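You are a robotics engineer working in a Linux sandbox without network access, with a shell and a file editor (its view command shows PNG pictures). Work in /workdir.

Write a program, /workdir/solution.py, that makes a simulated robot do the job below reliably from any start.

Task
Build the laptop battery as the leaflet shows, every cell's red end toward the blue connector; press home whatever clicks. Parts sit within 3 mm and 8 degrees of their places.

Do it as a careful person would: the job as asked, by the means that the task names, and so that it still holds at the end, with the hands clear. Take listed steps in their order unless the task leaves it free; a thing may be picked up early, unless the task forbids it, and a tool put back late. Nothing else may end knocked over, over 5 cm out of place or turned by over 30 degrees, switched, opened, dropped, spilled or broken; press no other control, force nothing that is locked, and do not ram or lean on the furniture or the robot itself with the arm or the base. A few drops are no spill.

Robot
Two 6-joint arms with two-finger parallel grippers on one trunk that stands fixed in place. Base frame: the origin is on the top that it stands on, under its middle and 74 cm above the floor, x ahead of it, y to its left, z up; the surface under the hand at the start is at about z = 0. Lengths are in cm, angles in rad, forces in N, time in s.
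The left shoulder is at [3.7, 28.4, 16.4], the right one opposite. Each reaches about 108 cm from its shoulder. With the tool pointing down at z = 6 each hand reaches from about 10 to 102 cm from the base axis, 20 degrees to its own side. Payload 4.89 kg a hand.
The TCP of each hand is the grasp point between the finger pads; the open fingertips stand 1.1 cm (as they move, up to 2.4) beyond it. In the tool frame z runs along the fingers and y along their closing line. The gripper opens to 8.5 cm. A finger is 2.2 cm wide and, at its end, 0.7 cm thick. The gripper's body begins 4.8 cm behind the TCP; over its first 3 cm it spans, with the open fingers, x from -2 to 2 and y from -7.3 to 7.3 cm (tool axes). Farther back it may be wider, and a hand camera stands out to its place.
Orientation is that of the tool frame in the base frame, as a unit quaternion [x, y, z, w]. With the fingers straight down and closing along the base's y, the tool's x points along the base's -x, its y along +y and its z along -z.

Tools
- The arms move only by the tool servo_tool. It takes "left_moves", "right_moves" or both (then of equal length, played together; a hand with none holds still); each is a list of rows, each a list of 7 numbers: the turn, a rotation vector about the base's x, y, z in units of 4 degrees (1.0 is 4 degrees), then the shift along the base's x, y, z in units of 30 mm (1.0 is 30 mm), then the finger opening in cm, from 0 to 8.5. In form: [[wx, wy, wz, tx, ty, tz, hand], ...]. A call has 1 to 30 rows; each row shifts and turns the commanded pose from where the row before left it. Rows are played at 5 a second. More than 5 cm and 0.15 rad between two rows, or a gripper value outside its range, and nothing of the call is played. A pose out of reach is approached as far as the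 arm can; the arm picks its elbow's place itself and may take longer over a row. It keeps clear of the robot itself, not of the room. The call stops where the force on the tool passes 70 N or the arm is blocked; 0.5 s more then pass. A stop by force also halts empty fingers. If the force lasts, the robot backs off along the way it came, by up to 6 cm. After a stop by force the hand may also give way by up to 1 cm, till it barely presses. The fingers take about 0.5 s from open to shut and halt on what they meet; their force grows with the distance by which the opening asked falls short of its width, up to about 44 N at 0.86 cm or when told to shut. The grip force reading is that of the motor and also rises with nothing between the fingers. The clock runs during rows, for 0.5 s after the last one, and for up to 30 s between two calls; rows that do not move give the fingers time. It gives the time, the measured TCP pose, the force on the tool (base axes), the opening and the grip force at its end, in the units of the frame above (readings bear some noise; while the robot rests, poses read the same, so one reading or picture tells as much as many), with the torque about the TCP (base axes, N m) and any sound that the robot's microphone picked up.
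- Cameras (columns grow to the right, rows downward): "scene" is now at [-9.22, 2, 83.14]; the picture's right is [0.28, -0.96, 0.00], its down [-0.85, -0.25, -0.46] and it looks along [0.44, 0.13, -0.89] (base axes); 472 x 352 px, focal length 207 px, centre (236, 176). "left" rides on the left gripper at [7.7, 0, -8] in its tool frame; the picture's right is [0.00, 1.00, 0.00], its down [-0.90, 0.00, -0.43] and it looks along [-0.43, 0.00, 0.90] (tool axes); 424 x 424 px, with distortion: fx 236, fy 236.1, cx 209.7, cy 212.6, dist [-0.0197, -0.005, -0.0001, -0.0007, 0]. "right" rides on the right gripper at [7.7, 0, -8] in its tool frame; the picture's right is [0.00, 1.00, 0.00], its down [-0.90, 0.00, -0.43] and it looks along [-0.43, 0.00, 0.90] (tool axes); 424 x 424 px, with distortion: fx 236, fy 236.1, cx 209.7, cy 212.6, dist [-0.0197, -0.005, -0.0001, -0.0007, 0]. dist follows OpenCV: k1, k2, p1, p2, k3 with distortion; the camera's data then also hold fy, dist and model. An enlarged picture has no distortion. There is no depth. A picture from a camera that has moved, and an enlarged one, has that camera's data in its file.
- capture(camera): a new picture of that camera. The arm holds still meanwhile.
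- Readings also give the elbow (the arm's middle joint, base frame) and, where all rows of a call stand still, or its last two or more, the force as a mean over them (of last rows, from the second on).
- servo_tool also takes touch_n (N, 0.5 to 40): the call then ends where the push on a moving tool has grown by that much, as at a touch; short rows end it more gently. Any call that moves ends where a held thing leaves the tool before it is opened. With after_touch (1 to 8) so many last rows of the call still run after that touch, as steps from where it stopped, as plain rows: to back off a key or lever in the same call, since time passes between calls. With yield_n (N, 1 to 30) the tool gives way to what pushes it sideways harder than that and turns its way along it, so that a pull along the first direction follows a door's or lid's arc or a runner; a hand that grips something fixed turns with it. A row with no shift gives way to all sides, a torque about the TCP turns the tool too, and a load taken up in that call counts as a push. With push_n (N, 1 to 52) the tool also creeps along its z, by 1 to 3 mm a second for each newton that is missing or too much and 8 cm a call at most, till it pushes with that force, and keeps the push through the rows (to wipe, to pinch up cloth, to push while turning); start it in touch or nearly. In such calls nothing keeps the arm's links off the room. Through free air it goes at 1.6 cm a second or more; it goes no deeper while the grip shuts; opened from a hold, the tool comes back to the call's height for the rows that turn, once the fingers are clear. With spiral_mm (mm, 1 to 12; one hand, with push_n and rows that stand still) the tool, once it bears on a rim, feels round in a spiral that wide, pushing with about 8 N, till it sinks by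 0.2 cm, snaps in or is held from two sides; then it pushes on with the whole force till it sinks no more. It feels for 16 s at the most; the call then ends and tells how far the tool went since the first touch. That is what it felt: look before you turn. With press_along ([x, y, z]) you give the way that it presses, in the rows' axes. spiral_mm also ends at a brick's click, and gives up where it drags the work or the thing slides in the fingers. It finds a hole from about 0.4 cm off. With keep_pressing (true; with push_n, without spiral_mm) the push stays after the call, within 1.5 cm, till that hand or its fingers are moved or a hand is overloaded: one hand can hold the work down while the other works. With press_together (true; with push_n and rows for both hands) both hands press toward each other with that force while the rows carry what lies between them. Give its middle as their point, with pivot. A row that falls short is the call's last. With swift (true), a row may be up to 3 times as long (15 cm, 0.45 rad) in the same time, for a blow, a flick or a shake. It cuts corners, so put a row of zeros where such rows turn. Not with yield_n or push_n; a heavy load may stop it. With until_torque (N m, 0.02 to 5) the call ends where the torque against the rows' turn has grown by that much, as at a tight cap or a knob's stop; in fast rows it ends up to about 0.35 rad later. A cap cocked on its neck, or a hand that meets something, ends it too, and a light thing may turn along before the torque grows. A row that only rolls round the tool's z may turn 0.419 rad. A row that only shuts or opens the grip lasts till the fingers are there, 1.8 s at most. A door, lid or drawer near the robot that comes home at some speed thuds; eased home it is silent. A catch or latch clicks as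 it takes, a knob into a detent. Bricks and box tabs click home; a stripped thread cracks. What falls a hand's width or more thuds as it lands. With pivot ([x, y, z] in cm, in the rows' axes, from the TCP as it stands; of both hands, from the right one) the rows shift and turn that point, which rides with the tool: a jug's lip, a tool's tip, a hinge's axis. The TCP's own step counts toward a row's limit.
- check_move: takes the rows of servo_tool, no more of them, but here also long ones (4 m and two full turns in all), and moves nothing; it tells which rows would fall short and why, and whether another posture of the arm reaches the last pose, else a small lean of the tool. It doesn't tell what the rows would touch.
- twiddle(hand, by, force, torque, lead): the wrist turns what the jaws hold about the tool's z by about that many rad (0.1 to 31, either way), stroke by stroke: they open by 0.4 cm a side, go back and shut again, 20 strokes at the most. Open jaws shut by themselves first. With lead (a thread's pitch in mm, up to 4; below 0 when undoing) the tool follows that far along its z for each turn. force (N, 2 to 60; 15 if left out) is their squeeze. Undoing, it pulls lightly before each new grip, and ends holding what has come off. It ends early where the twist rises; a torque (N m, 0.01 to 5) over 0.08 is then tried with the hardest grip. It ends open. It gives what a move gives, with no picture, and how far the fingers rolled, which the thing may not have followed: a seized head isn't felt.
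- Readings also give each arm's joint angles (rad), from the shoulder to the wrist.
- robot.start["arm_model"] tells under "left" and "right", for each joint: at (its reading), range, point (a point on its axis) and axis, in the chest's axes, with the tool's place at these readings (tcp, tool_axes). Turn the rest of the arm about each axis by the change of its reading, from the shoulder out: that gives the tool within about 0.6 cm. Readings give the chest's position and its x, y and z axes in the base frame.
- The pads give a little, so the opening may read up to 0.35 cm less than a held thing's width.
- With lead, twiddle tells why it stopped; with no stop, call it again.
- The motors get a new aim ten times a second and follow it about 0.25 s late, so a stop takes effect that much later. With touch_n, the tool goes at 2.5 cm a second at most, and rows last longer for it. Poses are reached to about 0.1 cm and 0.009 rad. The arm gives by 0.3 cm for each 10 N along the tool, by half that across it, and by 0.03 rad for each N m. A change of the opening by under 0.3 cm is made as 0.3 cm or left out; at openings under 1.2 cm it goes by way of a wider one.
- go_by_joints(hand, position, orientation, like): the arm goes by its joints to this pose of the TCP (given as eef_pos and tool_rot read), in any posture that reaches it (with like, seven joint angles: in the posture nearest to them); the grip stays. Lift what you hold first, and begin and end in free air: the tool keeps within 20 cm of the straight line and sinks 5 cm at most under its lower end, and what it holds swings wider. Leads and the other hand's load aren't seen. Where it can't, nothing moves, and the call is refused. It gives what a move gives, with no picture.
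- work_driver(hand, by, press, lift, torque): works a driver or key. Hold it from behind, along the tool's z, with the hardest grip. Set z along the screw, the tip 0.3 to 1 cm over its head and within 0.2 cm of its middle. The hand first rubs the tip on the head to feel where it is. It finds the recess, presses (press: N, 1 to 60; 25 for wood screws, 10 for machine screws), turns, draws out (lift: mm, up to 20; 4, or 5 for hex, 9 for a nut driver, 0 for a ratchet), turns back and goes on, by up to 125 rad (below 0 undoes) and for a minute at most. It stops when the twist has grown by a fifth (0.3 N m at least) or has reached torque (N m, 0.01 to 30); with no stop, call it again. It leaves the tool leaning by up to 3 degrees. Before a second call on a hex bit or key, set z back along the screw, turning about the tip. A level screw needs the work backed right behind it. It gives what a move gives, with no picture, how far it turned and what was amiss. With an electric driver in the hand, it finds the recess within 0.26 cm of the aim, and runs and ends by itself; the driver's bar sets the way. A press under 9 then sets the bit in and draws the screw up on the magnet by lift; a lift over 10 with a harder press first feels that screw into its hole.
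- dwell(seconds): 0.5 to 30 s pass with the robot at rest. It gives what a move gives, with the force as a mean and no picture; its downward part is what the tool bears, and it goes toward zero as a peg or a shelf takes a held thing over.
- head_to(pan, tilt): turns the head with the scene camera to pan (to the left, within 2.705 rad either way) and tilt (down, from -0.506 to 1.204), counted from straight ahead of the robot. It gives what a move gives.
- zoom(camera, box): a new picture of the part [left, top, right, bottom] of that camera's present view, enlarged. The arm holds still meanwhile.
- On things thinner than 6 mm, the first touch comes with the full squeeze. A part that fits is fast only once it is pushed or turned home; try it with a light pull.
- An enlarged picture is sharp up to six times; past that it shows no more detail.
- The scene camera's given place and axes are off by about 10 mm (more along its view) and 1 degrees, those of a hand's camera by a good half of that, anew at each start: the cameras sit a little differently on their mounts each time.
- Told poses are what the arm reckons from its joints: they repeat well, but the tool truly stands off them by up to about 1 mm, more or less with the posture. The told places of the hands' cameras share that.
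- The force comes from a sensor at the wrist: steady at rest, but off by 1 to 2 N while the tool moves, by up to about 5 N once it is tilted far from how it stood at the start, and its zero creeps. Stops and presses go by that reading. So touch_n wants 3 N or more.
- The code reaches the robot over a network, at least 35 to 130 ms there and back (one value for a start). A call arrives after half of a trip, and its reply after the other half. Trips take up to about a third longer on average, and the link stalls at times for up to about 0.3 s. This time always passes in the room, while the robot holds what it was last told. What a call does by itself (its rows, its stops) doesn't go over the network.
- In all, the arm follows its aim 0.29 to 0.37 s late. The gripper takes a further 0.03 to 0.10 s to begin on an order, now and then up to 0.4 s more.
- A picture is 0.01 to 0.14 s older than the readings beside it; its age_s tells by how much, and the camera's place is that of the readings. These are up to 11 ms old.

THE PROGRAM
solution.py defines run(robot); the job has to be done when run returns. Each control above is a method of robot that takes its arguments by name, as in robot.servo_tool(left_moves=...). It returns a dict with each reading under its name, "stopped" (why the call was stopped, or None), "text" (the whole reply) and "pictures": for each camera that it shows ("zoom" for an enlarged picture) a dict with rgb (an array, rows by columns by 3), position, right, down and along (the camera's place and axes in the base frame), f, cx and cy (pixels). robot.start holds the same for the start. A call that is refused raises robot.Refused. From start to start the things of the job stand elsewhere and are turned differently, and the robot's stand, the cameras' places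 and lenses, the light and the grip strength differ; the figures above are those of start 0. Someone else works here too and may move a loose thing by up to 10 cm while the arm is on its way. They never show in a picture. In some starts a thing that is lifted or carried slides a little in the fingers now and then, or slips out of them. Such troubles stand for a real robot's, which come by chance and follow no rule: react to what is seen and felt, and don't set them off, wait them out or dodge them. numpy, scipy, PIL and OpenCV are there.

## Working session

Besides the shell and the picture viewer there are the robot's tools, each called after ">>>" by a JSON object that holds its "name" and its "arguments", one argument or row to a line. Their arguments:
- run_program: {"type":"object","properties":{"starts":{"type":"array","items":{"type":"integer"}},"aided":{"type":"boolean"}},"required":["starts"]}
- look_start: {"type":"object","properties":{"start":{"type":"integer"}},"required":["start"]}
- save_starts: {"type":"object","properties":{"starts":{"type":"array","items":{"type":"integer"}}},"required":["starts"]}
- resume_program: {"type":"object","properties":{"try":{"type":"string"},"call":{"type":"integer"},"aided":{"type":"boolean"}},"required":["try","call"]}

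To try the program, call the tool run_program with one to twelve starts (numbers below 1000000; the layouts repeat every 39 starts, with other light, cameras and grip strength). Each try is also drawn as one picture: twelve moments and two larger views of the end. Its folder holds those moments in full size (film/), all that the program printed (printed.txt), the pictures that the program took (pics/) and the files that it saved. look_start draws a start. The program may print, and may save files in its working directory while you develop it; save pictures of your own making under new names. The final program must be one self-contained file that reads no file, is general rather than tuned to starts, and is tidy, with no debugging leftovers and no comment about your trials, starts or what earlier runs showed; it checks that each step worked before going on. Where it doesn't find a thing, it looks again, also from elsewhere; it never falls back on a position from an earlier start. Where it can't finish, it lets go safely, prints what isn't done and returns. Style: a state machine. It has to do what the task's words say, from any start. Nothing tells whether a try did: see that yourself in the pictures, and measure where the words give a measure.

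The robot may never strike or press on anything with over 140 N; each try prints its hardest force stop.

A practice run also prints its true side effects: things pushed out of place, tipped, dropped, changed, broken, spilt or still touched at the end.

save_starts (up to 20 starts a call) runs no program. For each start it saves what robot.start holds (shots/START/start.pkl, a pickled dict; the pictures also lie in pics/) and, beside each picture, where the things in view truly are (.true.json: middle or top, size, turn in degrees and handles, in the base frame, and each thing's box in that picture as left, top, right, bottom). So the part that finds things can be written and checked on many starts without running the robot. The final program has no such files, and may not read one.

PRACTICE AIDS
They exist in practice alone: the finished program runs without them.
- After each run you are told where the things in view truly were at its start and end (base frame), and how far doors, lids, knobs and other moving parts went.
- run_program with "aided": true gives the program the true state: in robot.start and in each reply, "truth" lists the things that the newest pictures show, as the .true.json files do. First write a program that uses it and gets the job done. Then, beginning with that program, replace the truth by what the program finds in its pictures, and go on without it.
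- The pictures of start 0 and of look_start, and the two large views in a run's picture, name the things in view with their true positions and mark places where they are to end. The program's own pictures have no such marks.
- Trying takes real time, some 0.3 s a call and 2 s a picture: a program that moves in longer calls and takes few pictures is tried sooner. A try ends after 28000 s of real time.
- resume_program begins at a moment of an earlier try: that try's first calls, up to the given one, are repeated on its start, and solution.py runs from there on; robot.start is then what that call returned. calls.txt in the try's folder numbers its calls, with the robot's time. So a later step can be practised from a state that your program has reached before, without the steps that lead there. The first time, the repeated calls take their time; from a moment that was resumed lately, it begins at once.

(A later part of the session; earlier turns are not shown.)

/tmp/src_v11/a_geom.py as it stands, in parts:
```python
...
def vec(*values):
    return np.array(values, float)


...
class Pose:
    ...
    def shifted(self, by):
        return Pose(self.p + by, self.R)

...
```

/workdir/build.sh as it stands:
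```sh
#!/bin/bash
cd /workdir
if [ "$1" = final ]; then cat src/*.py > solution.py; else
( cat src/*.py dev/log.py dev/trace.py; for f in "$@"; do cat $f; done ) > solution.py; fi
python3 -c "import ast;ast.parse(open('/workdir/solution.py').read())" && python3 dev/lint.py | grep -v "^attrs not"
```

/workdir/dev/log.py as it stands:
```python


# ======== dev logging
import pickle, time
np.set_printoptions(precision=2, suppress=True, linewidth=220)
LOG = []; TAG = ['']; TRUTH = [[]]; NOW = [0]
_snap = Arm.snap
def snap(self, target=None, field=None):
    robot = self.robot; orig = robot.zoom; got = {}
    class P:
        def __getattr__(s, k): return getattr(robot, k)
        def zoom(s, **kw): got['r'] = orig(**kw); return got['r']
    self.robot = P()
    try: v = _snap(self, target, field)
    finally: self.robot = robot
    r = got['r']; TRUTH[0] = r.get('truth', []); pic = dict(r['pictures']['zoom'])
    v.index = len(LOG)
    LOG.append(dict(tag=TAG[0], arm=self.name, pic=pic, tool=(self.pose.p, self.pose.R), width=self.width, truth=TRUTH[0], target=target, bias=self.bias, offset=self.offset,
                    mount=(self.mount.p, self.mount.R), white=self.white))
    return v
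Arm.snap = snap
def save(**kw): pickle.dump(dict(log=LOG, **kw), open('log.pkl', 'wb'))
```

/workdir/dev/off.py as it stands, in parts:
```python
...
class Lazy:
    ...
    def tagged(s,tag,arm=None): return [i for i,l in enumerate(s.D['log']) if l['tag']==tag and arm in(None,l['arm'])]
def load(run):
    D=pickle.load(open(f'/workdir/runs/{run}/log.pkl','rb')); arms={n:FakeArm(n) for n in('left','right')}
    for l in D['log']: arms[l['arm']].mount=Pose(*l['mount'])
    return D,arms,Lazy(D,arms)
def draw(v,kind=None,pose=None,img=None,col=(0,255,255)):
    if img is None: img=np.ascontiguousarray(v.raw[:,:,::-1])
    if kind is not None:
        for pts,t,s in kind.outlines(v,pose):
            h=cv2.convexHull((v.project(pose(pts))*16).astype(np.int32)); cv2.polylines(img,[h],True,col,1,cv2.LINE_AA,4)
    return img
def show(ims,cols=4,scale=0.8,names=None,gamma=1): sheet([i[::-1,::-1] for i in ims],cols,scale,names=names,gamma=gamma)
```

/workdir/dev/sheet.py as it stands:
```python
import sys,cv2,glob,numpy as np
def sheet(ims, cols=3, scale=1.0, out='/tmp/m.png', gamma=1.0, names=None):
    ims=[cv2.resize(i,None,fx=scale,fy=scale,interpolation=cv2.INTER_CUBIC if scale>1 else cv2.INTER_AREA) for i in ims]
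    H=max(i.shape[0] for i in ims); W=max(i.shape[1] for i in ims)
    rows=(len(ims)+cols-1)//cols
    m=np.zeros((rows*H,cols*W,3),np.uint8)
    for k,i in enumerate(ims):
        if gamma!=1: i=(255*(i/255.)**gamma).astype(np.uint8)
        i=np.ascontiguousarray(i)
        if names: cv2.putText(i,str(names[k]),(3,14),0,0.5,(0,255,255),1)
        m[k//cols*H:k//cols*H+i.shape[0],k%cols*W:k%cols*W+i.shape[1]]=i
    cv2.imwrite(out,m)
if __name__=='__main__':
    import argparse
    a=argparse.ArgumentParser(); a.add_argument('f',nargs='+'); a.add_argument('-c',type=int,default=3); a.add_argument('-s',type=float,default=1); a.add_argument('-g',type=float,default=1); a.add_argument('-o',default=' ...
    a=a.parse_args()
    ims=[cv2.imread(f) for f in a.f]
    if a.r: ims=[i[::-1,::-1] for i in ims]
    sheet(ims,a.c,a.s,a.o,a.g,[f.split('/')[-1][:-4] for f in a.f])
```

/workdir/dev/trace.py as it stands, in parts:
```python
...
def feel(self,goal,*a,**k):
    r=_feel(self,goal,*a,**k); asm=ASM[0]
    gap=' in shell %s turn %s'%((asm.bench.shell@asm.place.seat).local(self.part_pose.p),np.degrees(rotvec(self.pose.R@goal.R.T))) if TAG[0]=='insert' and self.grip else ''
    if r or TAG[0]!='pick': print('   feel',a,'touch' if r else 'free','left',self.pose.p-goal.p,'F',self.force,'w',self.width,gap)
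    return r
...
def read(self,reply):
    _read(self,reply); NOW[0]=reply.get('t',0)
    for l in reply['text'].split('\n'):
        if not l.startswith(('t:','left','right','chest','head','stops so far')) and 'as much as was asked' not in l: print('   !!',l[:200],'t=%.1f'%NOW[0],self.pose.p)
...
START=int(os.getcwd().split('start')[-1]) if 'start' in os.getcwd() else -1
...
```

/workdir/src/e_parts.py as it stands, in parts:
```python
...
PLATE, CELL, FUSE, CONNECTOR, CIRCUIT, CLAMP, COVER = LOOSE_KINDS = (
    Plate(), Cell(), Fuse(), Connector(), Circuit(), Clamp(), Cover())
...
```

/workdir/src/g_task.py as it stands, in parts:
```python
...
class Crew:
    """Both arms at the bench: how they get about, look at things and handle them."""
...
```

```bash
cd /workdir; for r in runs/063*; do echo $r; grep "TILT\|capture\|under the" $r/trace.txt | cut -c1-150; done
```

```text
runs/063_start277
   TILT 2 0 -> 3 off -0.01 y -91.0 insert cell call 463 tool [-0.91 -1.34  4.22] F [ 0.  -0.1  0.4] 
   TILT 2 3 -> 0 off -0.01 y -88.0 insert cell call 464 tool [-0.91 -1.34  4.22] F [-0.1 -0.2  0.9] 
   capture True
   under the cover: [0, 1, 2, 3, 4, 5, 6, 7, 8, 9, 10, 11, 12, 13, 16] before (array([-0.01,  0.04,  0.05]), 0.0, 0) after (array([-0.01, -0.06,  0.05
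runs/063_start278
   TILT 1 0 -> 6 off 0.08 y -90.0 examine cell call 288 tool [10.11  6.27 11.56] F [0.8 0.2 0.9] 
   TILT 1 6 -> 0 off -0.01 y -90.0 insert cell call 312 tool [-0.88  0.81  3.65] F [ 0.1 -0.8  0.9] 
   TILT 0 0 -> 7 off -0.14 y -90.0 examine cell call 400 tool [ 9.97  6.28 11.55] F [0.1 0.4 0.8] 
   capture True
   TILT 0 7 -> 9 off -0.11 y -90.0 insert protection board call 714 tool [-0.9   2.39  4.21] F [-1.1 -0.7  0.1] 
   TILT 0 9 -> 11 off -0.17 y -90.0 press cell clamp call 818 tool [ 1.09 -0.21  4.93] F [-1.  -1.   0.2] 
   TILT 0 11 -> 0 off 0.02 y -90.0 straighten upper shell call 889 tool [-10.45  -3.2    4.05] F [ 0.  -0.1 -0.4] 
   TILT 0 0 -> 2 off -0.05 y -90.0 insert upper shell call 934 tool [-0.09 -0.01  4.49] F [ 0.1 -0.7  1.2] 
   TILT 1 0 -> 2 off -0.01 y -91.0 insert upper shell call 934 tool [-0.09 -0.01  4.49] F [ 0.1 -0.7  1.2] 
   TILT 2 0 -> 2 off 0.03 y -91.0 insert upper shell call 934 tool [-0.09 -0.01  4.49] F [ 0.1 -0.7  1.2] 
   TILT 0 2 -> 0 off 0.05 y -90.0 insert upper shell call 936 tool [-0.03 -0.15  5.52] F [-0.9 -0.7 -1.4] 
   TILT 2 2 -> 0 off 0.03 y -91.0 insert upper shell call 936 tool [-0.03 -0.15  5.52] F [-0.9 -0.7 -1.4] 
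   TILT B 0 -> 4 off 0.14 y -90.0 insert upper shell call 941 tool [-0.06 -0.02  4.57] F [-0.5 -0.5  0.9] 
   TILT B 4 -> 1 off 0.04 y -90.0 insert upper shell call 942 tool [-0.05 -0.1   4.58] F [-1.1 -0.2  0.3] 
   TILT 1 2 -> 0 off -0.01 y -91.0 insert upper shell call 953 tool [ 0.08 -0.03  4.57] F [-0.3 -0.6  0.2] 
   TILT 3 0 -> 3 off 0.07 y -90.0 insert upper shell call 958 tool [-0.1  -0.12  4.05] F [-0.6 -1.3  1. ] 
   TILT 3 3 -> 0 off 0.07 y -90.0 insert upper shell call 960 tool [-0.1   0.07  5.51] F [-1.  -1.4 -0.9] 
   TILT 1 0 -> 3 off -0.01 y -92.0 insert upper shell call 967 tool [-0.13  0.    4.54] F [-0.6 -0.6  1.8] 
   TILT 1 3 -> 1 off -0.01 y -91.0 insert upper shell call 969 tool [ 0.07 -0.07  5.51] F [-1.2 -0.4 -1. ] 
   TILT 2 0 -> 3 off 0.03 y -90.0 insert upper shell call 981 tool [ 0.04 -0.05  4.43] F [-0.4 -0.4  0.1] 
   TILT 2 3 -> 0 off 0.03 y -90.0 insert upper shell call 982 tool [ 0.06 -0.05  5.51] F [-0.5 -0.5 -1.7] 
   under the cover: [0, 1, 2, 3, 4, 5, 6, 7, 8, 9, 10, 11, 12, 13, 16] before (array([-0.01,  0.04,  0.05]), 0.0, 0) after (array([-0.01, -0.06, -0.05
runs/063_start279
   TILT 3 0 -> 2 off 0.05 y -90.0 insert cell call 364 tool [5.57 0.87 3.68] F [-0.3  0.5  0.1] 
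   TILT 0 0 -> 11 off -0.17 y -90.0 insert cell call 406 tool [-7.4  -1.36  4.48] F [-0.3  0.3 -0.2] 
   TILT 0 11 -> 0 off -0.07 y -92.0 insert cell call 407 tool [-7.4  -1.36  4.47] F [-0.4  0.7  0.3] 
   TILT 2 0 -> 2 off 0.01 y -90.0 insert cell call 491 tool [ 6.38 -1.43  4.46] F [ 0.3  0.5 -0.5] 
   TILT 2 2 -> 0 off 0.01 y -90.0 press cell call 497 tool [ 5.96 -1.34  4.33] F [-0.1  0.4  1.4] 
   TILT 3 2 -> 0 off 0.00 y -90.0 insert connector call 632 tool [11.16  0.61  5.69] F [-0.1  0.9  0.8] 
   capture True
   TILT B 0 -> 2 off 0.09 y -90.0 insert protection board call 690 tool [-0.93  2.34  4.06] F [0.4 1.2 1. ] 
   TILT B 2 -> 0 off -0.11 y -90.0 insert protection board call 693 tool [-0.95  2.34  5.04] F [-0.1  0.8 -0.4] 
   under the cover: [0, 1, 2, 3, 4, 5, 6, 7, 8, 9, 10, 11, 12, 13, 14, 16] before None after (array([-0.01,  0.04,  0.05]), 0.0, 0)
runs/063_start280
   TILT 3 0 -> 14 off 0.14 y -90.0 inspect_plate thermal fuse call 479 tool [-10.     6.26  11.59] F [-0.3 -0.5  0.3] 
   TILT 3 14 -> 5 off 0.03 y -91.0 straighten thermal fuse call 487 tool [ 8.65 -3.28  4.05] F [-0.7 -0.6  0.2] 
   TILT 3 5 -> 0 off 0.03 y -91.0 straighten thermal fuse call 488 tool [ 9.38 -3.2   4.13] F [-0.5  0.6  0. ] 
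   capture True
   TILT B 0 -> 2 off 0.08 y -90.0 insert protection board call 737 tool [-0.94  2.35  4.05] F [-1.1  0.9  1. ] 
   TILT B 2 -> 0 off -0.02 y -90.0 insert protection board call 739 tool [-0.96  2.31  4.09] F [-0.9  0.4  0.8] 
   under the cover: [0, 1, 2, 3, 4, 5, 6, 7, 8, 9, 10, 11, 12, 13, 16] before (array([-0.01, -0.06,  0.05]), 0.0, 0) after (array([-0.01, -0.06,  0.05
runs/063_start281
   TILT 1 0 -> 3 off 0.06 y -90.0 examine cell call 292 tool [10.08  6.19 11.57] F [0.2 0.1 0.3] 
   TILT 1 3 -> 1 off -0.01 y -91.0 insert cell call 428 tool [-0.4  -1.29  4.45] F [ 0.4  0.2 -0.2] 
   TILT 2 0 -> 6 off 0.01 y -90.0 insert cell call 461 tool [ 6.13 -1.36  5.44] F [ 0.4 -0.2  0. ] 
   TILT 2 6 -> 0 off -0.09 y -90.0 insert cell call 463 tool [ 6.09 -1.43  4.31] F [ 0.1 -0.3  0.2] 
   capture True
   TILT 3 0 -> 2 off 0.04 y -90.0 insert upper shell call 862 tool [-0.03  0.01  4.17] F [-0.3  0.4  0.8] 
   TILT 3 2 -> 0 off 0.04 y -90.0 insert upper shell call 864 tool [-0.13 -0.12  5.51] F [-0.1  0.1 -0.7] 
   TILT 1 1 -> 3 off 0.06 y -91.0 insert upper shell call 871 tool [-0.15  0.06  4.5 ] F [-0.3  0.4  2.1] 
   TILT 1 3 -> 1 off 0.06 y -90.0 insert upper shell call 872 tool [-0.04  0.06  4.54] F [-0.5  0.4  0.9] 
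   TILT 0 0 -> 4 off -0.18 y -90.0 insert upper shell call 876 tool [-0.13 -0.    3.68] F [-0.5 -1.2  0.9] 
   under the cover: [0, 1, 2, 3, 4, 5, 6, 7, 8, 9, 10, 11, 12, 13, 16] before (array([ 0.08, -0.06, -0.05]), 0.0, 0) after (array([ 0.08, -0.06, -0.05
runs/063_start282
   capture True
   TILT B 0 -> 2 off 0.04 y -90.0 insert protection board call 813 tool [-0.87  2.37  4.28] F [-1.3  0.1  1.5] 
   TILT B 2 -> 0 off -0.06 y -90.0 insert protection board call 814 tool [-0.87  2.37  4.3 ] F [-1.6  0.3  1.2] 
   under the cover: [0, 1, 2, 3, 4, 5, 6, 7, 8, 9, 10, 11, 12, 13, 16] before (array([-0.01, -0.06,  0.05]), 0.0, 0) after (array([-0.01, -0.06,  0.05
runs/063_start283
   TILT 0 0 -> 9 off -0.10 y -90.0 insert cell call 294 tool [-7.4   0.89  3.67] F [ 0.7 -0.2  0.3] 
   TILT 0 9 -> 11 off -0.12 y -90.0 insert cell call 437 tool [-7.66 -1.44  5.32] F [ 0.5 -0.3 -0.6] 
   TILT 3 0 -> 8 off 0.10 y -90.0 insert cell call 517 tool [ 5.62 -1.32  4.47] F [ 0.3 -0.1  0. ] 
   TILT 3 8 -> 1 off -0.08 y -90.0 straighten thermal fuse call 538 tool [ 8.79 -3.24  4.15] F [ 0.9 -0.3  0.7] 
   TILT 0 11 -> 13 off -0.15 y -90.0 inspect_plate protection board call 723 tool [-4.39 -5.06  6.65] F [ 0.5  0.  -0.6] 
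   capture True
   TILT B 0 -> 2 off 0.10 y -90.0 insert protection board call 754 tool [-0.98  2.37  4.11] F [ 0.4 -0.9  0.7] 
   TILT B 2 -> 0 off -0.10 y -90.0 insert protection board call 756 tool [-0.98  2.37  4.1 ] F [ 0.6 -0.6  0.3] 
   TILT 0 13 -> 1 off 0.07 y -89.0 straighten upper shell call 982 tool [-10.42  -3.34   4.03] F [0.9 0.2 0.1] 
   under the cover: [0, 1, 2, 3, 4, 5, 6, 7, 8, 9, 10, 11, 12, 13, 14, 15] before None after (array([ 0.01,  0.01, -0.05]), 0.0, 0)
runs/063_start284
   TILT 3 0 -> 14 off 0.10 y -90.0 insert cell call 392 tool [5.92 0.83 3.48] F [-0.6  0.4  0.5] 
   TILT 3 14 -> 0 off -0.03 y -88.0 insert cell call 581 tool [ 6.01 -1.28  4.23] F [0.2 0.2 0.8] 
   capture True
   TILT B 0 -> 2 off -0.07 y -90.0 insert protection board call 777 tool [-0.81  2.35  4.14] F [ 0.3 -0.4  0. ] 
   TILT B 2 -> 0 off -0.17 y -90.0 insert protection board call 779 tool [-0.81  2.35  4.13] F [ 0.2 -0.4 -0.2] 
   TILT B 0 -> 2 off -0.06 y -90.0 insert upper shell call 994 tool [-0.01 -0.01  4.71] F [ 0.5 -0.5  1.8] 
   TILT B 2 -> 0 off -0.06 y -90.0 insert upper shell call 996 tool [ 0.02 -0.13  5.48] F [ 0.8 -0.1 -1.7] 
   TILT B 0 -> 2 off -0.06 y -90.0 insert upper shell call 997 tool [ 0.   -0.08  4.69] F [0.1 0.3 0.6] 
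   TILT B 2 -> 0 off -0.06 y -90.0 insert upper shell call 999 tool [ 0.12 -0.09  5.53] F [ 0.  -0.2 -1.4] 
   under the cover: [0, 1, 2, 3, 4, 5, 6, 7, 8, 9, 10, 11, 12, 13, 16] before (array([-0.01, -0.06,  0.05]), 0.0, 0) after (array([-0.01, -0.06, -0.05
runs/063_start285
   TILT 1 0 -> 4 off 0.08 y -90.0 examine cell call 310 tool [10.07  6.18 11.48] F [ 0.3  0.5 -0.6] 
   TILT 1 4 -> 0 off -0.01 y -90.0 insert cell call 336 tool [-0.52  0.89  3.62] F [ 1.8  0.1 -0.3] 
   TILT 3 0 -> 7 off 0.06 y -90.0 examine cell call 384 tool [-10.    6.2  11.5] F [ 0.7 -0.2 -0.4] 
   TILT 1 0 -> 3 off 0.09 y -89.0 insert cell call 408 tool [-7.34 -1.37  4.41] F [ 1.   0.2 -0.7] 
   TILT 1 3 -> 1 off -0.02 y -90.0 insert cell call 448 tool [-0.93 -1.33  4.28] F [0.3 0.6 0.2] 
   TILT 3 7 -> 4 off -0.06 y -91.0 straighten thermal fuse call 543 tool [ 8.57 -3.32  4.05] F [-0.5 -0.1 -0.3] 
   TILT 3 4 -> 0 off -0.06 y -90.0 insert thermal fuse call 603 tool [11.22 -1.55  4.14] F [-0.3 -0.8  2.1] 
   capture True
   TILT 0 0 -> 3 off 0.10 y -90.0 insert cell clamp call 882 tool [ 8.01 -0.22  4.71] F [-0.4 -0.5  1.1] 
   TILT 0 3 -> 0 off -0.20 y -90.0 insert cell clamp call 892 tool [ 8.01 -0.3   5.12] F [-1.4 -0.1 -0.2] 
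   TILT 2 0 -> 2 off -0.12 y -90.0 insert cell clamp call 892 tool [ 8.01 -0.3   5.12] F [-1.4 -0.1 -0.2] 
   TILT B 0 -> 10 off -0.05 y -90.0 insert cell clamp call 892 tool [ 8.01 -0.3   5.12] F [-1.4 -0.1 -0.2] 
   TILT B 10 -> 3 off 0.04 y -90.0 prop_up upper shell call 947 tool [-1.94  2.39  4.41] F [-1.4 -0.8  3. ] 
   TILT B 3 -> 0 off 0.14 y -90.0 prop_up upper shell call 948 tool [-1.96  2.5   4.82] F [-0.6 -0.2 -0.4] 
   TILT B 0 -> 4 off 0.16 y -90.0 insert upper shell call 979 tool [-0.11  0.09  4.59] F [-0.4 -0.3  0. ] 
   TILT B 4 -> 0 off 0.06 y -90.0 insert upper shell call 980 tool [-0.05 -0.01  4.57] F [-0.5 -0.5 -0.8] 
   under the cover: [0, 1, 3, 4, 6, 7, 8, 9, 10, 11, 12, 13, 16] before (array([ 0.08,  0.13, -0.05]), 0.0, 0) after (array([-0.01, -0.06, -0.05]), 0.
runs/063_start286
   capture True
   TILT 1 0 -> 4 off 0.02 y -91.0 insert upper shell call 975 tool [-0.18 -0.03  4.52] F [0.2 0.  1.7] 
   TILT 1 4 -> 0 off 0.02 y -90.0 insert upper shell call 977 tool [ 0.04 -0.08  5.57] F [ 0.5 -0.1 -0.5] 
   under the cover: [0, 1, 2, 3, 4, 5, 6, 7, 8, 9, 10, 11, 12, 13, 16] before (array([-0.01,  0.04,  0.05]), 0.0, 0) after (array([-0.01,  0.04,  0.05
runs/063_start287
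   TILT 3 0 -> 8 off 0.04 y -90.0 insert cell call 498 tool [ 5.94 -1.42  4.28] F [-0.4 -0.1 -0.2] 
   TILT 3 8 -> 0 off -0.03 y -90.0 straighten thermal fuse call 521 tool [ 8.71 -3.16  4.04] F [ 0.5 -0.2 -0.2] 
   capture True
   TILT B 0 -> 8 off -0.03 y -90.0 insert protection board call 749 tool [-0.88  2.28  4.1 ] F [ 0.   0.2 -1. ] 
   TILT B 8 -> 3 off -0.05 y -90.0 prop_up cell clamp call 777 tool [-1.92  2.31  4.42] F [-0.1 -0.1  2.1] 
   TILT B 3 -> 0 off 0.05 y -90.0 prop_up cell clamp call 778 tool [-1.91  2.26  4.78] F [ 0.   0.1 -1.2] 
   TILT B 0 -> 2 off 0.05 y -90.0 insert upper shell call 966 tool [-0.01 -0.03  4.52] F [0.5 1.  1. ] 
   TILT B 2 -> 0 off 0.05 y -90.0 insert upper shell call 968 tool [ 0.06 -0.14  5.46] F [ 0.2 -0.1 -1.5] 
   TILT B 0 -> 4 off 0.05 y -90.0 insert upper shell call 973 tool [ 0.09 -0.01  4.55] F [0.5 0.6 0.8] 
   TILT B 4 -> 1 off 0.05 y -90.0 insert upper shell call 974 tool [ 0.11 -0.1   4.56] F [-0.4  0.5 -0.1] 
   TILT 3 0 -> 3 off -0.05 y -91.0 insert upper shell call 978 tool [-0.08  0.04  4.01] F [0.  0.3 1.3] 
   TILT 3 3 -> 1 off -0.05 y -91.0 insert upper shell call 979 tool [-0.    0.04  4.06] F [0.2 1.1 0.7] 
   under the cover: [0, 1, 2, 3, 4, 5, 6, 7, 8, 9, 10, 11, 12, 13, 16] before (array([-0.01,  0.04, -0.05]), 0.0, 0) after (array([-0.01,  0.04, -0.05
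runs/063_start288
   TILT 1 0 -> 2 off 0.00 y -90.0 insert cell call 426 tool [-7.63 -1.34  4.29] F [-1.   0.5  0.1] 
   TILT 1 2 -> 0 off 0.00 y -90.0 insert cell call 427 tool [-7.63 -1.34  4.28] F [-0.9  0.6  0.7] 
   TILT 2 0 -> 2 off -0.04 y -91.0 insert cell call 463 tool [-0.81 -1.43  4.25] F [-0.4  0.9  0.4] 
   TILT 2 2 -> 5 off 0.06 y -90.0 insert cell call 464 tool [-0.81 -1.43  4.25] F [-0.6  1.1  0.9] 
   TILT 2 5 -> 2 off 0.05 y -90.0 insert thermal fuse call 571 tool [11.19 -1.61  4.93] F [ 0.2  0.1 -0.1] 
   TILT 2 2 -> 0 off -0.07 y -90.0 press connector call 657 tool [10.88  0.6   5.06] F [-2.7 -2.  11.9] 
   capture True
   TILT B 0 -> 3 off 0.09 y -90.0 insert upper shell call 907 tool [-0.08  0.02  4.65] F [ 0.1 -0.4  0.9] 
   TILT B 3 -> 0 off -0.01 y -90.0 insert upper shell call 908 tool [-0.09 -0.07  4.67] F [-0.3 -1.1  0. ] 
   under the cover: [0, 1, 2, 3, 4, 5, 6, 7, 8, 9, 10, 11, 12, 13, 16] before (array([-0.01,  0.03,  0.05]), 0.0, 0) after (array([-0.01,  0.03, -0.05
```

```bash
cd /workdir; cat > /tmp/v.py <<'E'
exec(open('/workdir/dev/off.py').read())
D,arms,V=load('063_start281')
sh=[f for f in D['fits'] if f['kind']=='lower shell']
print([f['views'] for f in sh])
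sel=sh[0]['views']+sh[-1]['views']+V.tagged('check')[2:3]+V.tagged('check')[5:6]
show([draw(V[i]) for i in sel],3,1.3,names=[str(i) for i in sel],gamma=0.5)
E
python3 /tmp/v.py; for r in runs/063*; do echo $r $(awk '/examine.*upper shell/{f=1} f&&/feel \(8/' $r/trace.txt | sed 's/.*in shell \[\(.*\)\] turn.*/\1/' | awk '{printf "%s ", $3}'); done
```

```text
[[26, 27], [33, 34], [41, 42], [49, 50], [57, 58], [68, 69], [74, 75], [80, 81], [86, 87], [92, 93], [98, 99], [112, 113], [119, 120], [126, 127], [134, 135], [146, 147], [152, 153], [158, 159]]
runs/063_start277 0.12
runs/063_start278 0.94 1.02 0.96 0.96 0.97 0.5 0.99 1.04 0.87 0.91 0.93 0.08
runs/063_start279 0.16
runs/063_start280 0.11
runs/063_start281 0.62 0.96 0.95 0.13
runs/063_start282 0.1
runs/063_start283 0.12
runs/063_start284 1.15 1.13 0.22
runs/063_start285 1. 1.08 0.94 0.14
runs/063_start286 0.91 0.14
runs/063_start287 1.02 1.05 0.51 0.3 0.15
runs/063_start288 1.08 1.08 0.12
```

View /tmp/m.png

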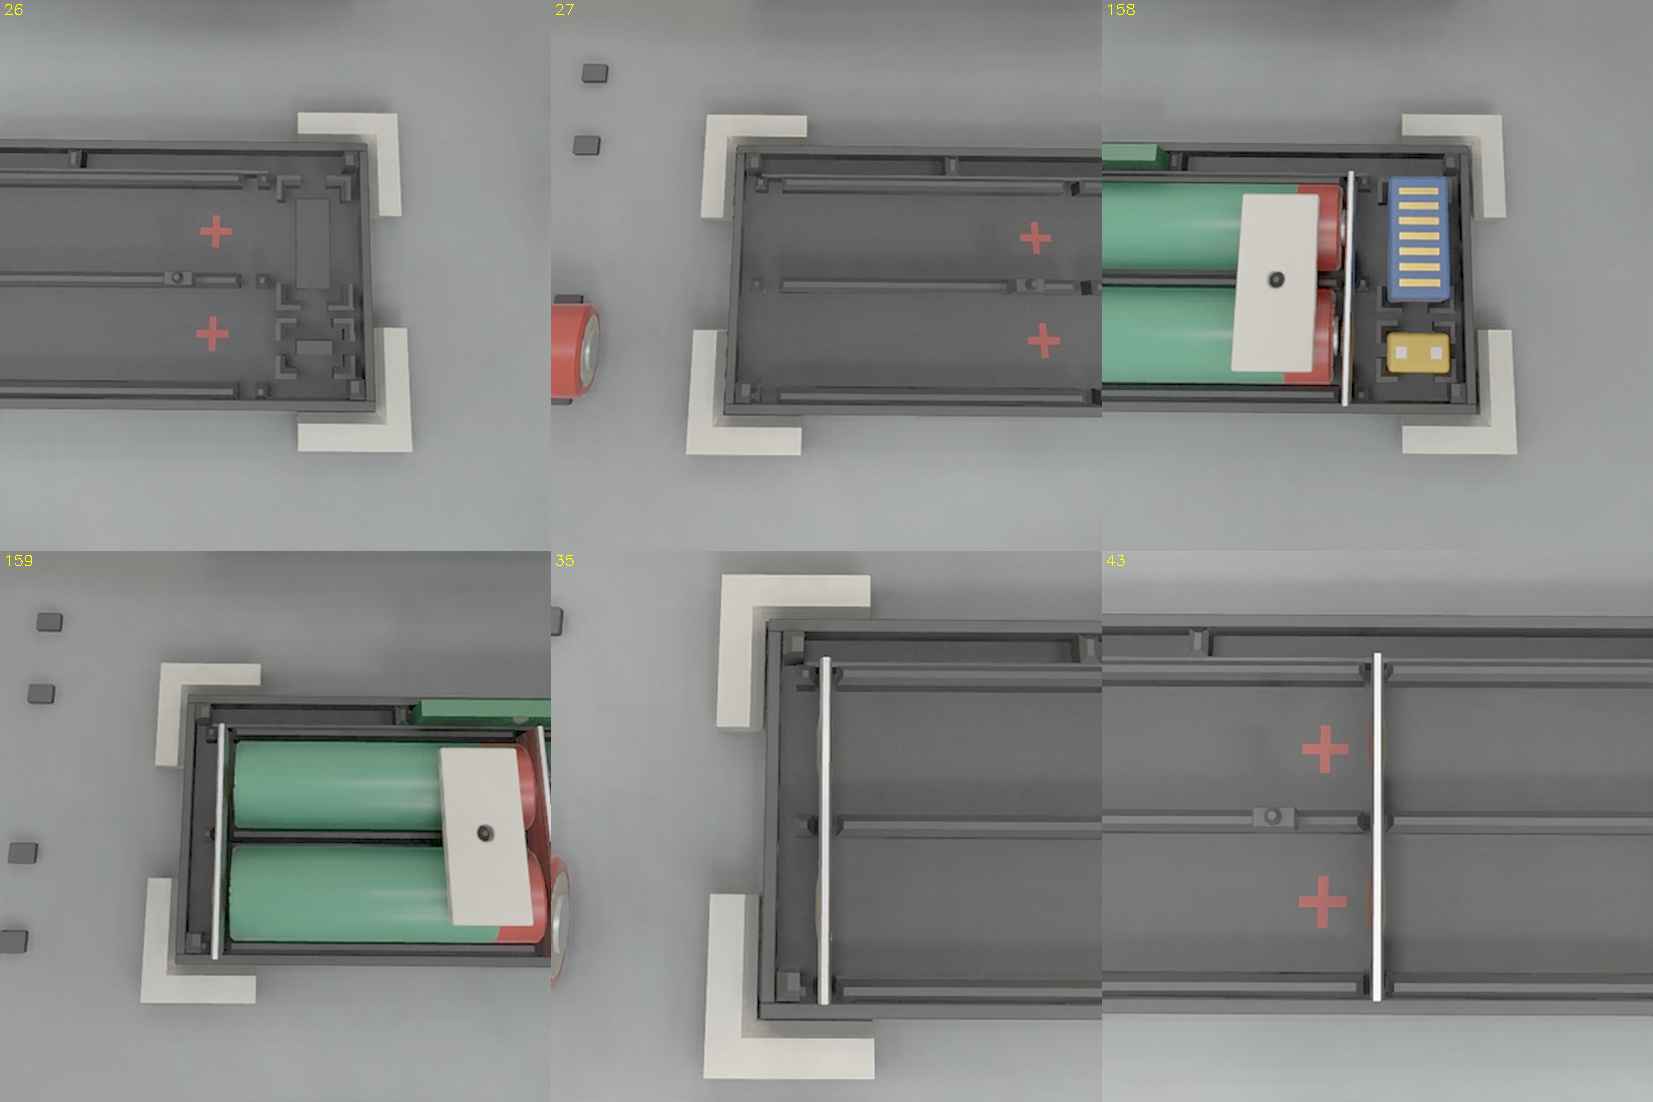

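```bash
cd /workdir; cat > dev/across.py <<'E'
import pickle,glob,sys,re,numpy as np
np.set_printoptions(precision=2,suppress=True,linewidth=200)
for r in sorted(sum((glob.glob('/workdir/runs/%s*/log.pkl'%a) for a in sys.argv[1:]),[])):
    D=pickle.load(open(r,'rb')); P=[];B=[]
    for f in D['fits']:
        if f['state']=='check' and f['kind'] in('contact plate','protection board'):
            d=f['start'][1].T@(f['pose'][0]-f['start'][0]); s=np.sign(f['start'][1][0,1])
            (P if 'plate' in f['kind'] else B).append(s*d[:2])
    L=open(r.replace('log.pkl','trace.txt')).read(); i=L.find('upper shell [')
    tries=[float(m.split()[2]) for m in re.findall(r'feel \(8.*in shell \[(.*?)\]',L[i:])]
    print(r.split('/')[-2],'u',np.array(P)[:,0],'v',np.array(P)[:,1],'B',np.array(B)[:,1] if B else '',re.findall(r'overhang v\d+ (\S+)',L),tries)
E
python3 dev/across.py 059 061 063
```

```text
059_start248 u [-0.11 -0.09  0.03 -0.02] v [ 0.01 -0.   -0.01  0.02] B [0.04] ['-0.01', '-0.01'] [0.11]
059_start249 u [-0.08  0.02  0.04 -0.05] v [ 0.07  0.05 -0.01  0.03] B [0.28] ['0.26', '-0.01', '-0.01'] [0.93, 0.97, 1.01, 0.59, 0.68, 1.24, 0.63, 0.2]
059_start250 u [-0.05  0.04 -0.06  0.03] v [ 0.04 -0.05 -0.03 -0.  ] B [-0.] ['-0.02', '-0.03'] [0.91, 0.1]
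059_start251 u [ 0.05 -0.03 -0.05  0.01] v [0.06 0.02 0.04 0.06] B [0.3] ['0.27', '-0.02', '-0.03'] [0.1]
059_start252 u [ 0.04  0.03  0.05 -0.02] v [ 0.05  0.06 -0.03  0.06] B [0.07] ['0.03', '0.03'] [1.12, 1.13, 0.23]
059_start253 u [-0.05  0.04  0.01  0.02] v [-0.03 -0.    0.01  0.03] B [-0.] ['-0.05', '-0.02'] [0.55, 0.69, 1.0, 0.17]
059_start254 u [-0.05 -0.12 -0.09  0.  ] v [ 0.01 -0.04  0.03  0.04] B [0.02] ['-0.01', '0.00'] [0.89, 1.01, 0.87, 0.87, 0.09]
059_start255 u [ 0.02  0.05 -0.04  0.01] v [ 0.03 -0.02 -0.01  0.  ] B [0.2] ['0.17', '-0.04', '-0.02'] [0.64, 1.04, 0.14]
059_start256 u [-0.03 -0.08  0.01 -0.05] v [-0.02  0.05 -0.02 -0.  ] B  [] []
059_start257 u [-0.05  0.05  0.04 -0.05  0.06] v [ 0.03  0.06  0.03  0.03 -0.04] B [0.23] ['0.22', '-0.05', '-0.05'] [0.59, 0.56, 0.57, 0.15]
059_start258 u [-0.01  0.01 -0.01  0.04] v [0.06 0.03 0.02 0.02] B [0.03] ['0.02', '-0.02'] [0.17]
059_start259 u [-0.02  0.02 -0.06  0.01] v [-0.01  0.01 -0.01 -0.01] B [0.03] ['0.01', '0.03'] [0.99, 1.06, 0.11]
061_start256 u [ 0.01  0.04 -0.08 -0.05] v [ 0.05  0.04 -0.02  0.02] B [-0.01] ['-0.04', '-0.01'] [1.0, 0.11]
061_start260 u [-0.05 -0.    0.02  0.06] v [0.   0.01 0.05 0.1 ] B [0.03] ['0.00', '-0.03'] [1.02, 0.09]
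061_start261 u [0.05 0.01 0.04 0.  ] v [ 0.05 -0.04  0.   -0.04] B [0.] ['-0.03', '0.03'] [1.11, 0.17]
061_start273 u [-0.08 -0.11 -0.08  0.02] v [-0.    0.02 -0.06  0.03] B [0.01] ['-0.03', '-0.04'] [0.1]
061_start274 u [-0.06 -0.09  0.01 -0.  ] v [ 0.04  0.01  0.05 -0.01] B [0.01] ['-0.04', '-0.02'] [0.64, 0.12]
061_start275 u [-0.04 -0.01  0.01 -0.  ] v [ 0.05 -0.   -0.02 -0.02] B [0.28] ['0.25', '-0.08', '0.26', '-0.07'] [0.16]
061_start276 u [-0.1  -0.07 -0.02 -0.01] v [ 0.01  0.02 -0.04  0.1 ] B [-0.01] ['-0.05', '0.01'] [0.19]
061_start401 u [-0.03  0.02 -0.04 -0.08] v [-0.02  0.06 -0.03  0.03] B [0.01] ['-0.03', '0.02'] [0.58, 1.16, 0.24]
063_start277 u [-0.02 -0.02 -0.06 -0.01] v [-0.06  0.    0.01  0.02] B [0.] ['0.00', '0.00'] [0.12]
063_start278 u [ 0.02 -0.02  0.07 -0.03] v [0.05 0.05 0.07 0.  ] B [0.02] ['0.00', '0.02'] [0.94, 1.02, 0.96, 0.96, 0.97, 0.5, 0.99, 1.04, 0.87, 0.91, 0.93, 0.08]
063_start279 u [ 0.03 -0.02  0.05  0.03] v [ 0.04 -0.02 -0.01 -0.06] B [0.01] ['-0.04', '-0.05'] [0.16]
063_start280 u [-0.11  0.03  0.07 -0.02] v [ 0.   -0.04 -0.   -0.06] B [0.01] ['-0.05', '-0.05'] [0.11]
063_start281 u [-0.04  0.03 -0.05 -0.01] v [-0.02  0.01  0.01  0.02] B [0.02] ['-0.03', '-0.01'] [0.62, 0.96, 0.95, 0.13]
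063_start282 u [-0.01 -0.01  0.03 -0.07] v [0.05 0.03 0.03 0.05] B [0.01] ['-0.02', '-0.05'] [0.1]
063_start283 u [ 0.03 -0.03  0.   -0.04] v [ 0.08  0.01 -0.06  0.02] B [0.05] ['0.01', '0.00'] [0.12]
063_start284 u [-0.04 -0.04  0.02 -0.08] v [ 0.    0.06  0.03 -0.  ] B [-0.01] ['-0.01', '0.01'] [1.15, 1.13, 0.22]
063_start285 u [-0.08  0.02  0.03 -0.04] v [-0.01  0.01  0.01  0.01] B [-0.02] ['-0.04', '-0.22', '0.09'] [1.0, 1.08, 0.94, 0.14]
063_start286 u [-0.05  0.06  0.02  0.02] v [ 0.01  0.01 -0.01  0.  ] B [-0.02] ['-0.02', '-0.03'] [0.91, 0.14]
063_start287 u [-0.06 -0.01 -0.02  0.  ] v [ 0.04 -0.02  0.06  0.02] B [0.26] ['0.24', '-0.01', '-0.01'] [1.02, 1.05, 0.51, 0.3, 0.15]
063_start288 u [-0.02 -0.04 -0.04 -0.05] v [0.02 0.04 0.   0.  ] B [0.05] ['0.04', '0.04'] [1.08, 1.08, 0.12]
```

```bash
cd /workdir; cp -r src /tmp/src_v12; cat > /tmp/x_slide.py <<'E'
_fi=Crew.feel_in
def fi(self,seat):
    r=_fi(self,seat); arm=self.arm
    if r and self.place.kind is PLATE:
        arm.feel(arm.aim.shifted(self.bench.shell.R@vec(0,(0.15,0.3)[START%2],0)),4,step=0.06)
    return r
Crew.feel_in=fi
def after(asm,name,r):
    if name=='choose' and r=='examine' and asm.place.kind is CELL: return 'leave'
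    return r
E
./build.sh /tmp/x_slide.py
```

```text
unused globals []
attrs never used []
lines 2608 longest 145
```

>>> {"name": "run_program", "arguments": {
  "starts": [277,278,279,280],
  "aided": true
}}

```text
start 277: the program ran to its end; ended at 355 s after 277 calls; force stops 0; side effects: none; picture: runs/064_start277/film.png
truly, at the start (base frame, cm): green battery cell middle [47.5, 42.0, 1.9], turned -177.0 degrees; green battery cell middle [46.2, 31.8, 1.9], turned 160.0 degrees; green battery cell middle [42.2, 27.0, 1.9], turned -14.0 degrees; cell clamp middle [36.5, -7.5, 2.0], turned -82.0 degrees; cell clamp middle [36.5, -12.7, 2.0], turned -100.0 degrees; cell clamp middle [36.5, -17.9, 2.0], turned -86.0 degrees; connector block middle [50.5, -4.6, 1.1], turned -10.0 degrees; thermal fuse middle [55.5, -13.9, 0.4], turned -20.0 degrees; upper battery shell middle [44.5, 10.5, 1.8], turned -90.0 degrees; battery leaflet middle [61.3, 10.5, 13.3], turned -90.0 degrees; lower battery shell middle [34.8, 10.5, 2.2], turned -90.0 degrees; grey job board middle [35.3, 10.5, 1.0], turned -90.0 degrees
truly, at the end (base frame, cm): contact plate middle [34.7, 21.8, 2.1], turned -90.0 degrees; contact plate middle [34.7, 14.9, 2.1], turned -90.0 degrees; contact plate middle [34.7, 8.1, 2.1], turned -90.0 degrees; contact plate middle [34.7, 1.2, 2.1], turned -90.0 degrees; green battery cell middle [47.5, 42.0, 1.9], turned -177.0 degrees; green battery cell middle [22.3, -1.9, 1.9], turned -78.0 degrees; green battery cell middle [21.0, 31.7, 1.7], turned -15.0 degrees; green battery cell middle [46.2, 31.8, 1.9], turned 160.0 degrees; green battery cell middle [32.1, 51.4, 0.9], turned 28.0 degrees; green battery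 cell middle [42.2, 27.0, 1.9], turned -14.0 degrees; protection board middle [26.8, 10.5, 2.0], turned -90.0 degrees; cell clamp middle [36.5, -7.5, 2.0], turned -82.0 degrees; cell clamp middle [36.5, -12.7, 2.0], turned -100.0 degrees; cell clamp middle [36.5, -17.9, 2.0], turned -86.0 degrees; connector block middle [50.5, -4.6, 1.1], turned -10.0 degrees; thermal fuse middle [55.5, -13.9, 0.4], turned -20.0 degrees
real 377 s | 4 seen, off: [] | 1 notes: Not done: cell at (-7.7, 0.8) cm from the shell's middle; cell at (-0.

start 278: the program ran to its end; ended at 353 s after 279 calls; force stops 0; side effects: none; picture: runs/064_start278/film.png
truly, at the start (base frame, cm): green battery cell middle [32.5, 42.9, 1.9], turned -159.0 degrees; green battery cell middle [33.2, 28.7, 1.9], turned -90.0 degrees; green battery cell middle [45.5, 42.9, 1.9], turned -26.0 degrees; green battery cell middle [40.6, 32.2, 1.9], turned 122.0 degrees; cell clamp middle [36.5, -7.5, 2.0], turned -82.0 degrees; cell clamp middle [36.5, -12.7, 2.0], turned -100.0 degrees; cell clamp middle [36.5, -17.9, 2.0], turned -86.0 degrees; connector block middle [47.1, -9.2, 1.6], turned 118.0 degrees; thermal fuse middle [47.5, -20.2, 1.4], turned -1.0 degrees; upper battery shell middle [44.5, 10.5, 1.8], turned -90.0 degrees; battery leaflet middle [61.2, 3.4, 13.3], turned -91.0 degrees; lower battery shell middle [34.8, 10.5, 2.2], turned -90.0 degrees; grey job board middle [35.3, 10.5, 1.0], turned -90.0 degrees
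truly, at the end (base frame, cm): contact plate middle [34.7, 21.7, 2.1], turned -90.0 degrees; contact plate middle [34.7, 14.8, 2.1], turned -90.0 degrees; contact plate middle [34.7, 8.0, 2.1], turned -90.0 degrees; contact plate middle [34.7, 1.0, 2.1], turned -90.0 degrees; green battery cell middle [22.0, 41.3, 1.9], turned -135.0 degrees; green battery cell middle [22.3, 30.8, 1.9], turned -35.0 degrees; green battery cell middle [32.5, 42.9, 1.9], turned -159.0 degrees; green battery cell middle [33.2, 28.7, 1.9], turned -90.0 degrees; green battery cell middle [45.5, 42.9, 1.9], turned -26.0 degrees; green battery cell middle [40.6, 32.2, 1.9], turned 123.0 degrees; protection board middle [26.8, 10.5, 2.0], turned -90.0 degrees; cell clamp middle [36.5, -7.5, 2.0], turned -82.0 degrees; cell clamp middle [36.5, -12.7, 2.0], turned -100.0 degrees; cell clamp middle [36.5, -17.9, 2.0], turned -86.0 degrees; connector block middle [47.1, -9.2, 1.6], turned 108.0 degrees; thermal fuse middle [47.5, -20.2, 1.4], turned -1.0 degrees
real 378 s | 4 seen, off: [] | 1 notes: Not done: cell at (-7.7, 0.8) cm from the shell's middle; cell at (-0.

start 279: the program ran to its end; ended at 380 s after 282 calls; force stops 0; side effects: none; picture: runs/064_start279/film.png
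truly, at the start (base frame, cm): green battery cell middle [44.8, 40.9, 1.9], turned 38.0 degrees; green battery cell middle [44.2, 29.4, 1.9], turned -124.0 degrees; cell clamp middle [36.5, -7.5, 2.0], turned -82.0 degrees; cell clamp middle [36.5, -12.7, 2.0], turned -100.0 degrees; cell clamp middle [36.5, -17.9, 2.0], turned -86.0 degrees; connector block middle [41.5, -8.4, 1.6], turned 103.0 degrees; thermal fuse middle [47.8, -21.7, 1.4], turned -129.0 degrees; upper battery shell middle [44.5, 10.5, 1.8], turned -90.0 degrees; battery leaflet middle [61.3, 10.5, 13.3], turned -90.0 degrees; lower battery shell middle [34.8, 10.5, 2.2], turned -90.0 degrees; grey job board middle [35.3, 10.5, 1.0], turned -90.0 degrees
truly, at the end (base frame, cm): contact plate middle [34.7, 21.6, 2.1], turned -90.0 degrees; contact plate middle [34.7, 14.8, 2.1], turned -90.0 degrees; contact plate middle [34.7, 7.9, 2.1], turned -90.0 degrees; contact plate middle [34.7, 1.1, 2.1], turned -90.0 degrees; green battery cell middle [44.8, 40.9, 1.9], turned 38.0 degrees; green battery cell middle [26.4, 45.4, 1.7], turned 76.0 degrees; green battery cell middle [29.7, 37.8, 2.0], turned 145.0 degrees; green battery cell middle [33.2, 28.7, 1.9], turned -90.0 degrees; green battery cell middle [23.2, 36.8, 1.9], turned -83.0 degrees; green battery cell middle [44.2, 29.4, 1.9], turned -124.0 degrees; protection board middle [26.8, 10.5, 2.0], turned -90.0 degrees; cell clamp middle [36.5, -7.5, 2.0], turned -82.0 degrees; cell clamp middle [36.5, -12.7, 2.0], turned -100.0 degrees; cell clamp middle [36.5, -17.9, 2.0], turned -86.0 degrees; connector block middle [41.5, -8.4, 1.6], turned 93.0 degrees; thermal fuse middle [47.8, -21.7, 1.4], turned -129.0 degrees
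real 398 s | 4 seen, off: [] | 1 notes: Not done: cell at (-7.7, 0.8) cm from the shell's middle; cell at (-0.

start 280: the program ran to its end; ended at 334 s after 264 calls; force stops 0; side effects: none; picture: runs/064_start280/film.png
truly, at the start (base frame, cm): green battery cell middle [47.8, 29.7, 1.9], turned 81.0 degrees; green battery cell middle [42.2, 38.6, 1.9], turned -25.0 degrees; cell clamp middle [36.5, -12.5, 2.0], turned -82.0 degrees; cell clamp middle [36.5, -17.7, 2.0], turned -100.0 degrees; cell clamp middle [36.5, -22.9, 2.0], turned -86.0 degrees; connector block middle [41.1, -14.5, 1.6], turned 85.0 degrees; thermal fuse middle [47.5, -24.1, 1.4], turned -9.0 degrees; upper battery shell middle [44.5, 5.5, 1.8], turned -90.0 degrees; battery leaflet middle [61.5, 3.7, 13.3], turned -93.0 degrees; lower battery shell middle [34.8, 5.5, 2.2], turned -90.0 degrees; grey job board middle [35.3, 5.5, 1.0], turned -90.0 degrees
truly, at the end (base frame, cm): contact plate middle [34.7, 16.7, 2.1], turned -90.0 degrees; contact plate middle [34.7, 9.8, 2.1], turned -89.0 degrees; contact plate middle [34.7, 3.0, 2.1], turned -90.0 degrees; contact plate middle [34.7, -3.9, 2.1], turned -90.0 degrees; green battery cell middle [47.8, 29.7, 1.9], turned 81.0 degrees; green battery cell middle [22.4, 26.3, 1.9], turned -139.0 degrees; green battery cell middle [25.5, 36.2, 1.9], turned 92.0 degrees; green battery cell middle [33.2, 23.7, 1.9], turned -90.0 degrees; green battery cell middle [42.2, 38.6, 1.9], turned -25.0 degrees; green battery cell middle [38.6, 23.7, 1.9], turned -90.0 degrees; protection board middle [26.8, 5.5, 2.0], turned -90.0 degrees; cell clamp middle [36.5, -12.5, 2.0], turned -82.0 degrees; cell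 clamp middle [36.5, -17.7, 2.0], turned -100.0 degrees; cell clamp middle [36.5, -22.9, 2.0], turned -86.0 degrees; connector block middle [41.1, -14.5, 1.6], turned 77.0 degrees; thermal fuse middle [47.5, -24.1, 1.4], turned -9.0 degrees
real 356 s | 4 seen, off: [] | 1 notes: Not done: cell at (-7.7, 0.8) cm from the shell's middle; cell at (-0.
```

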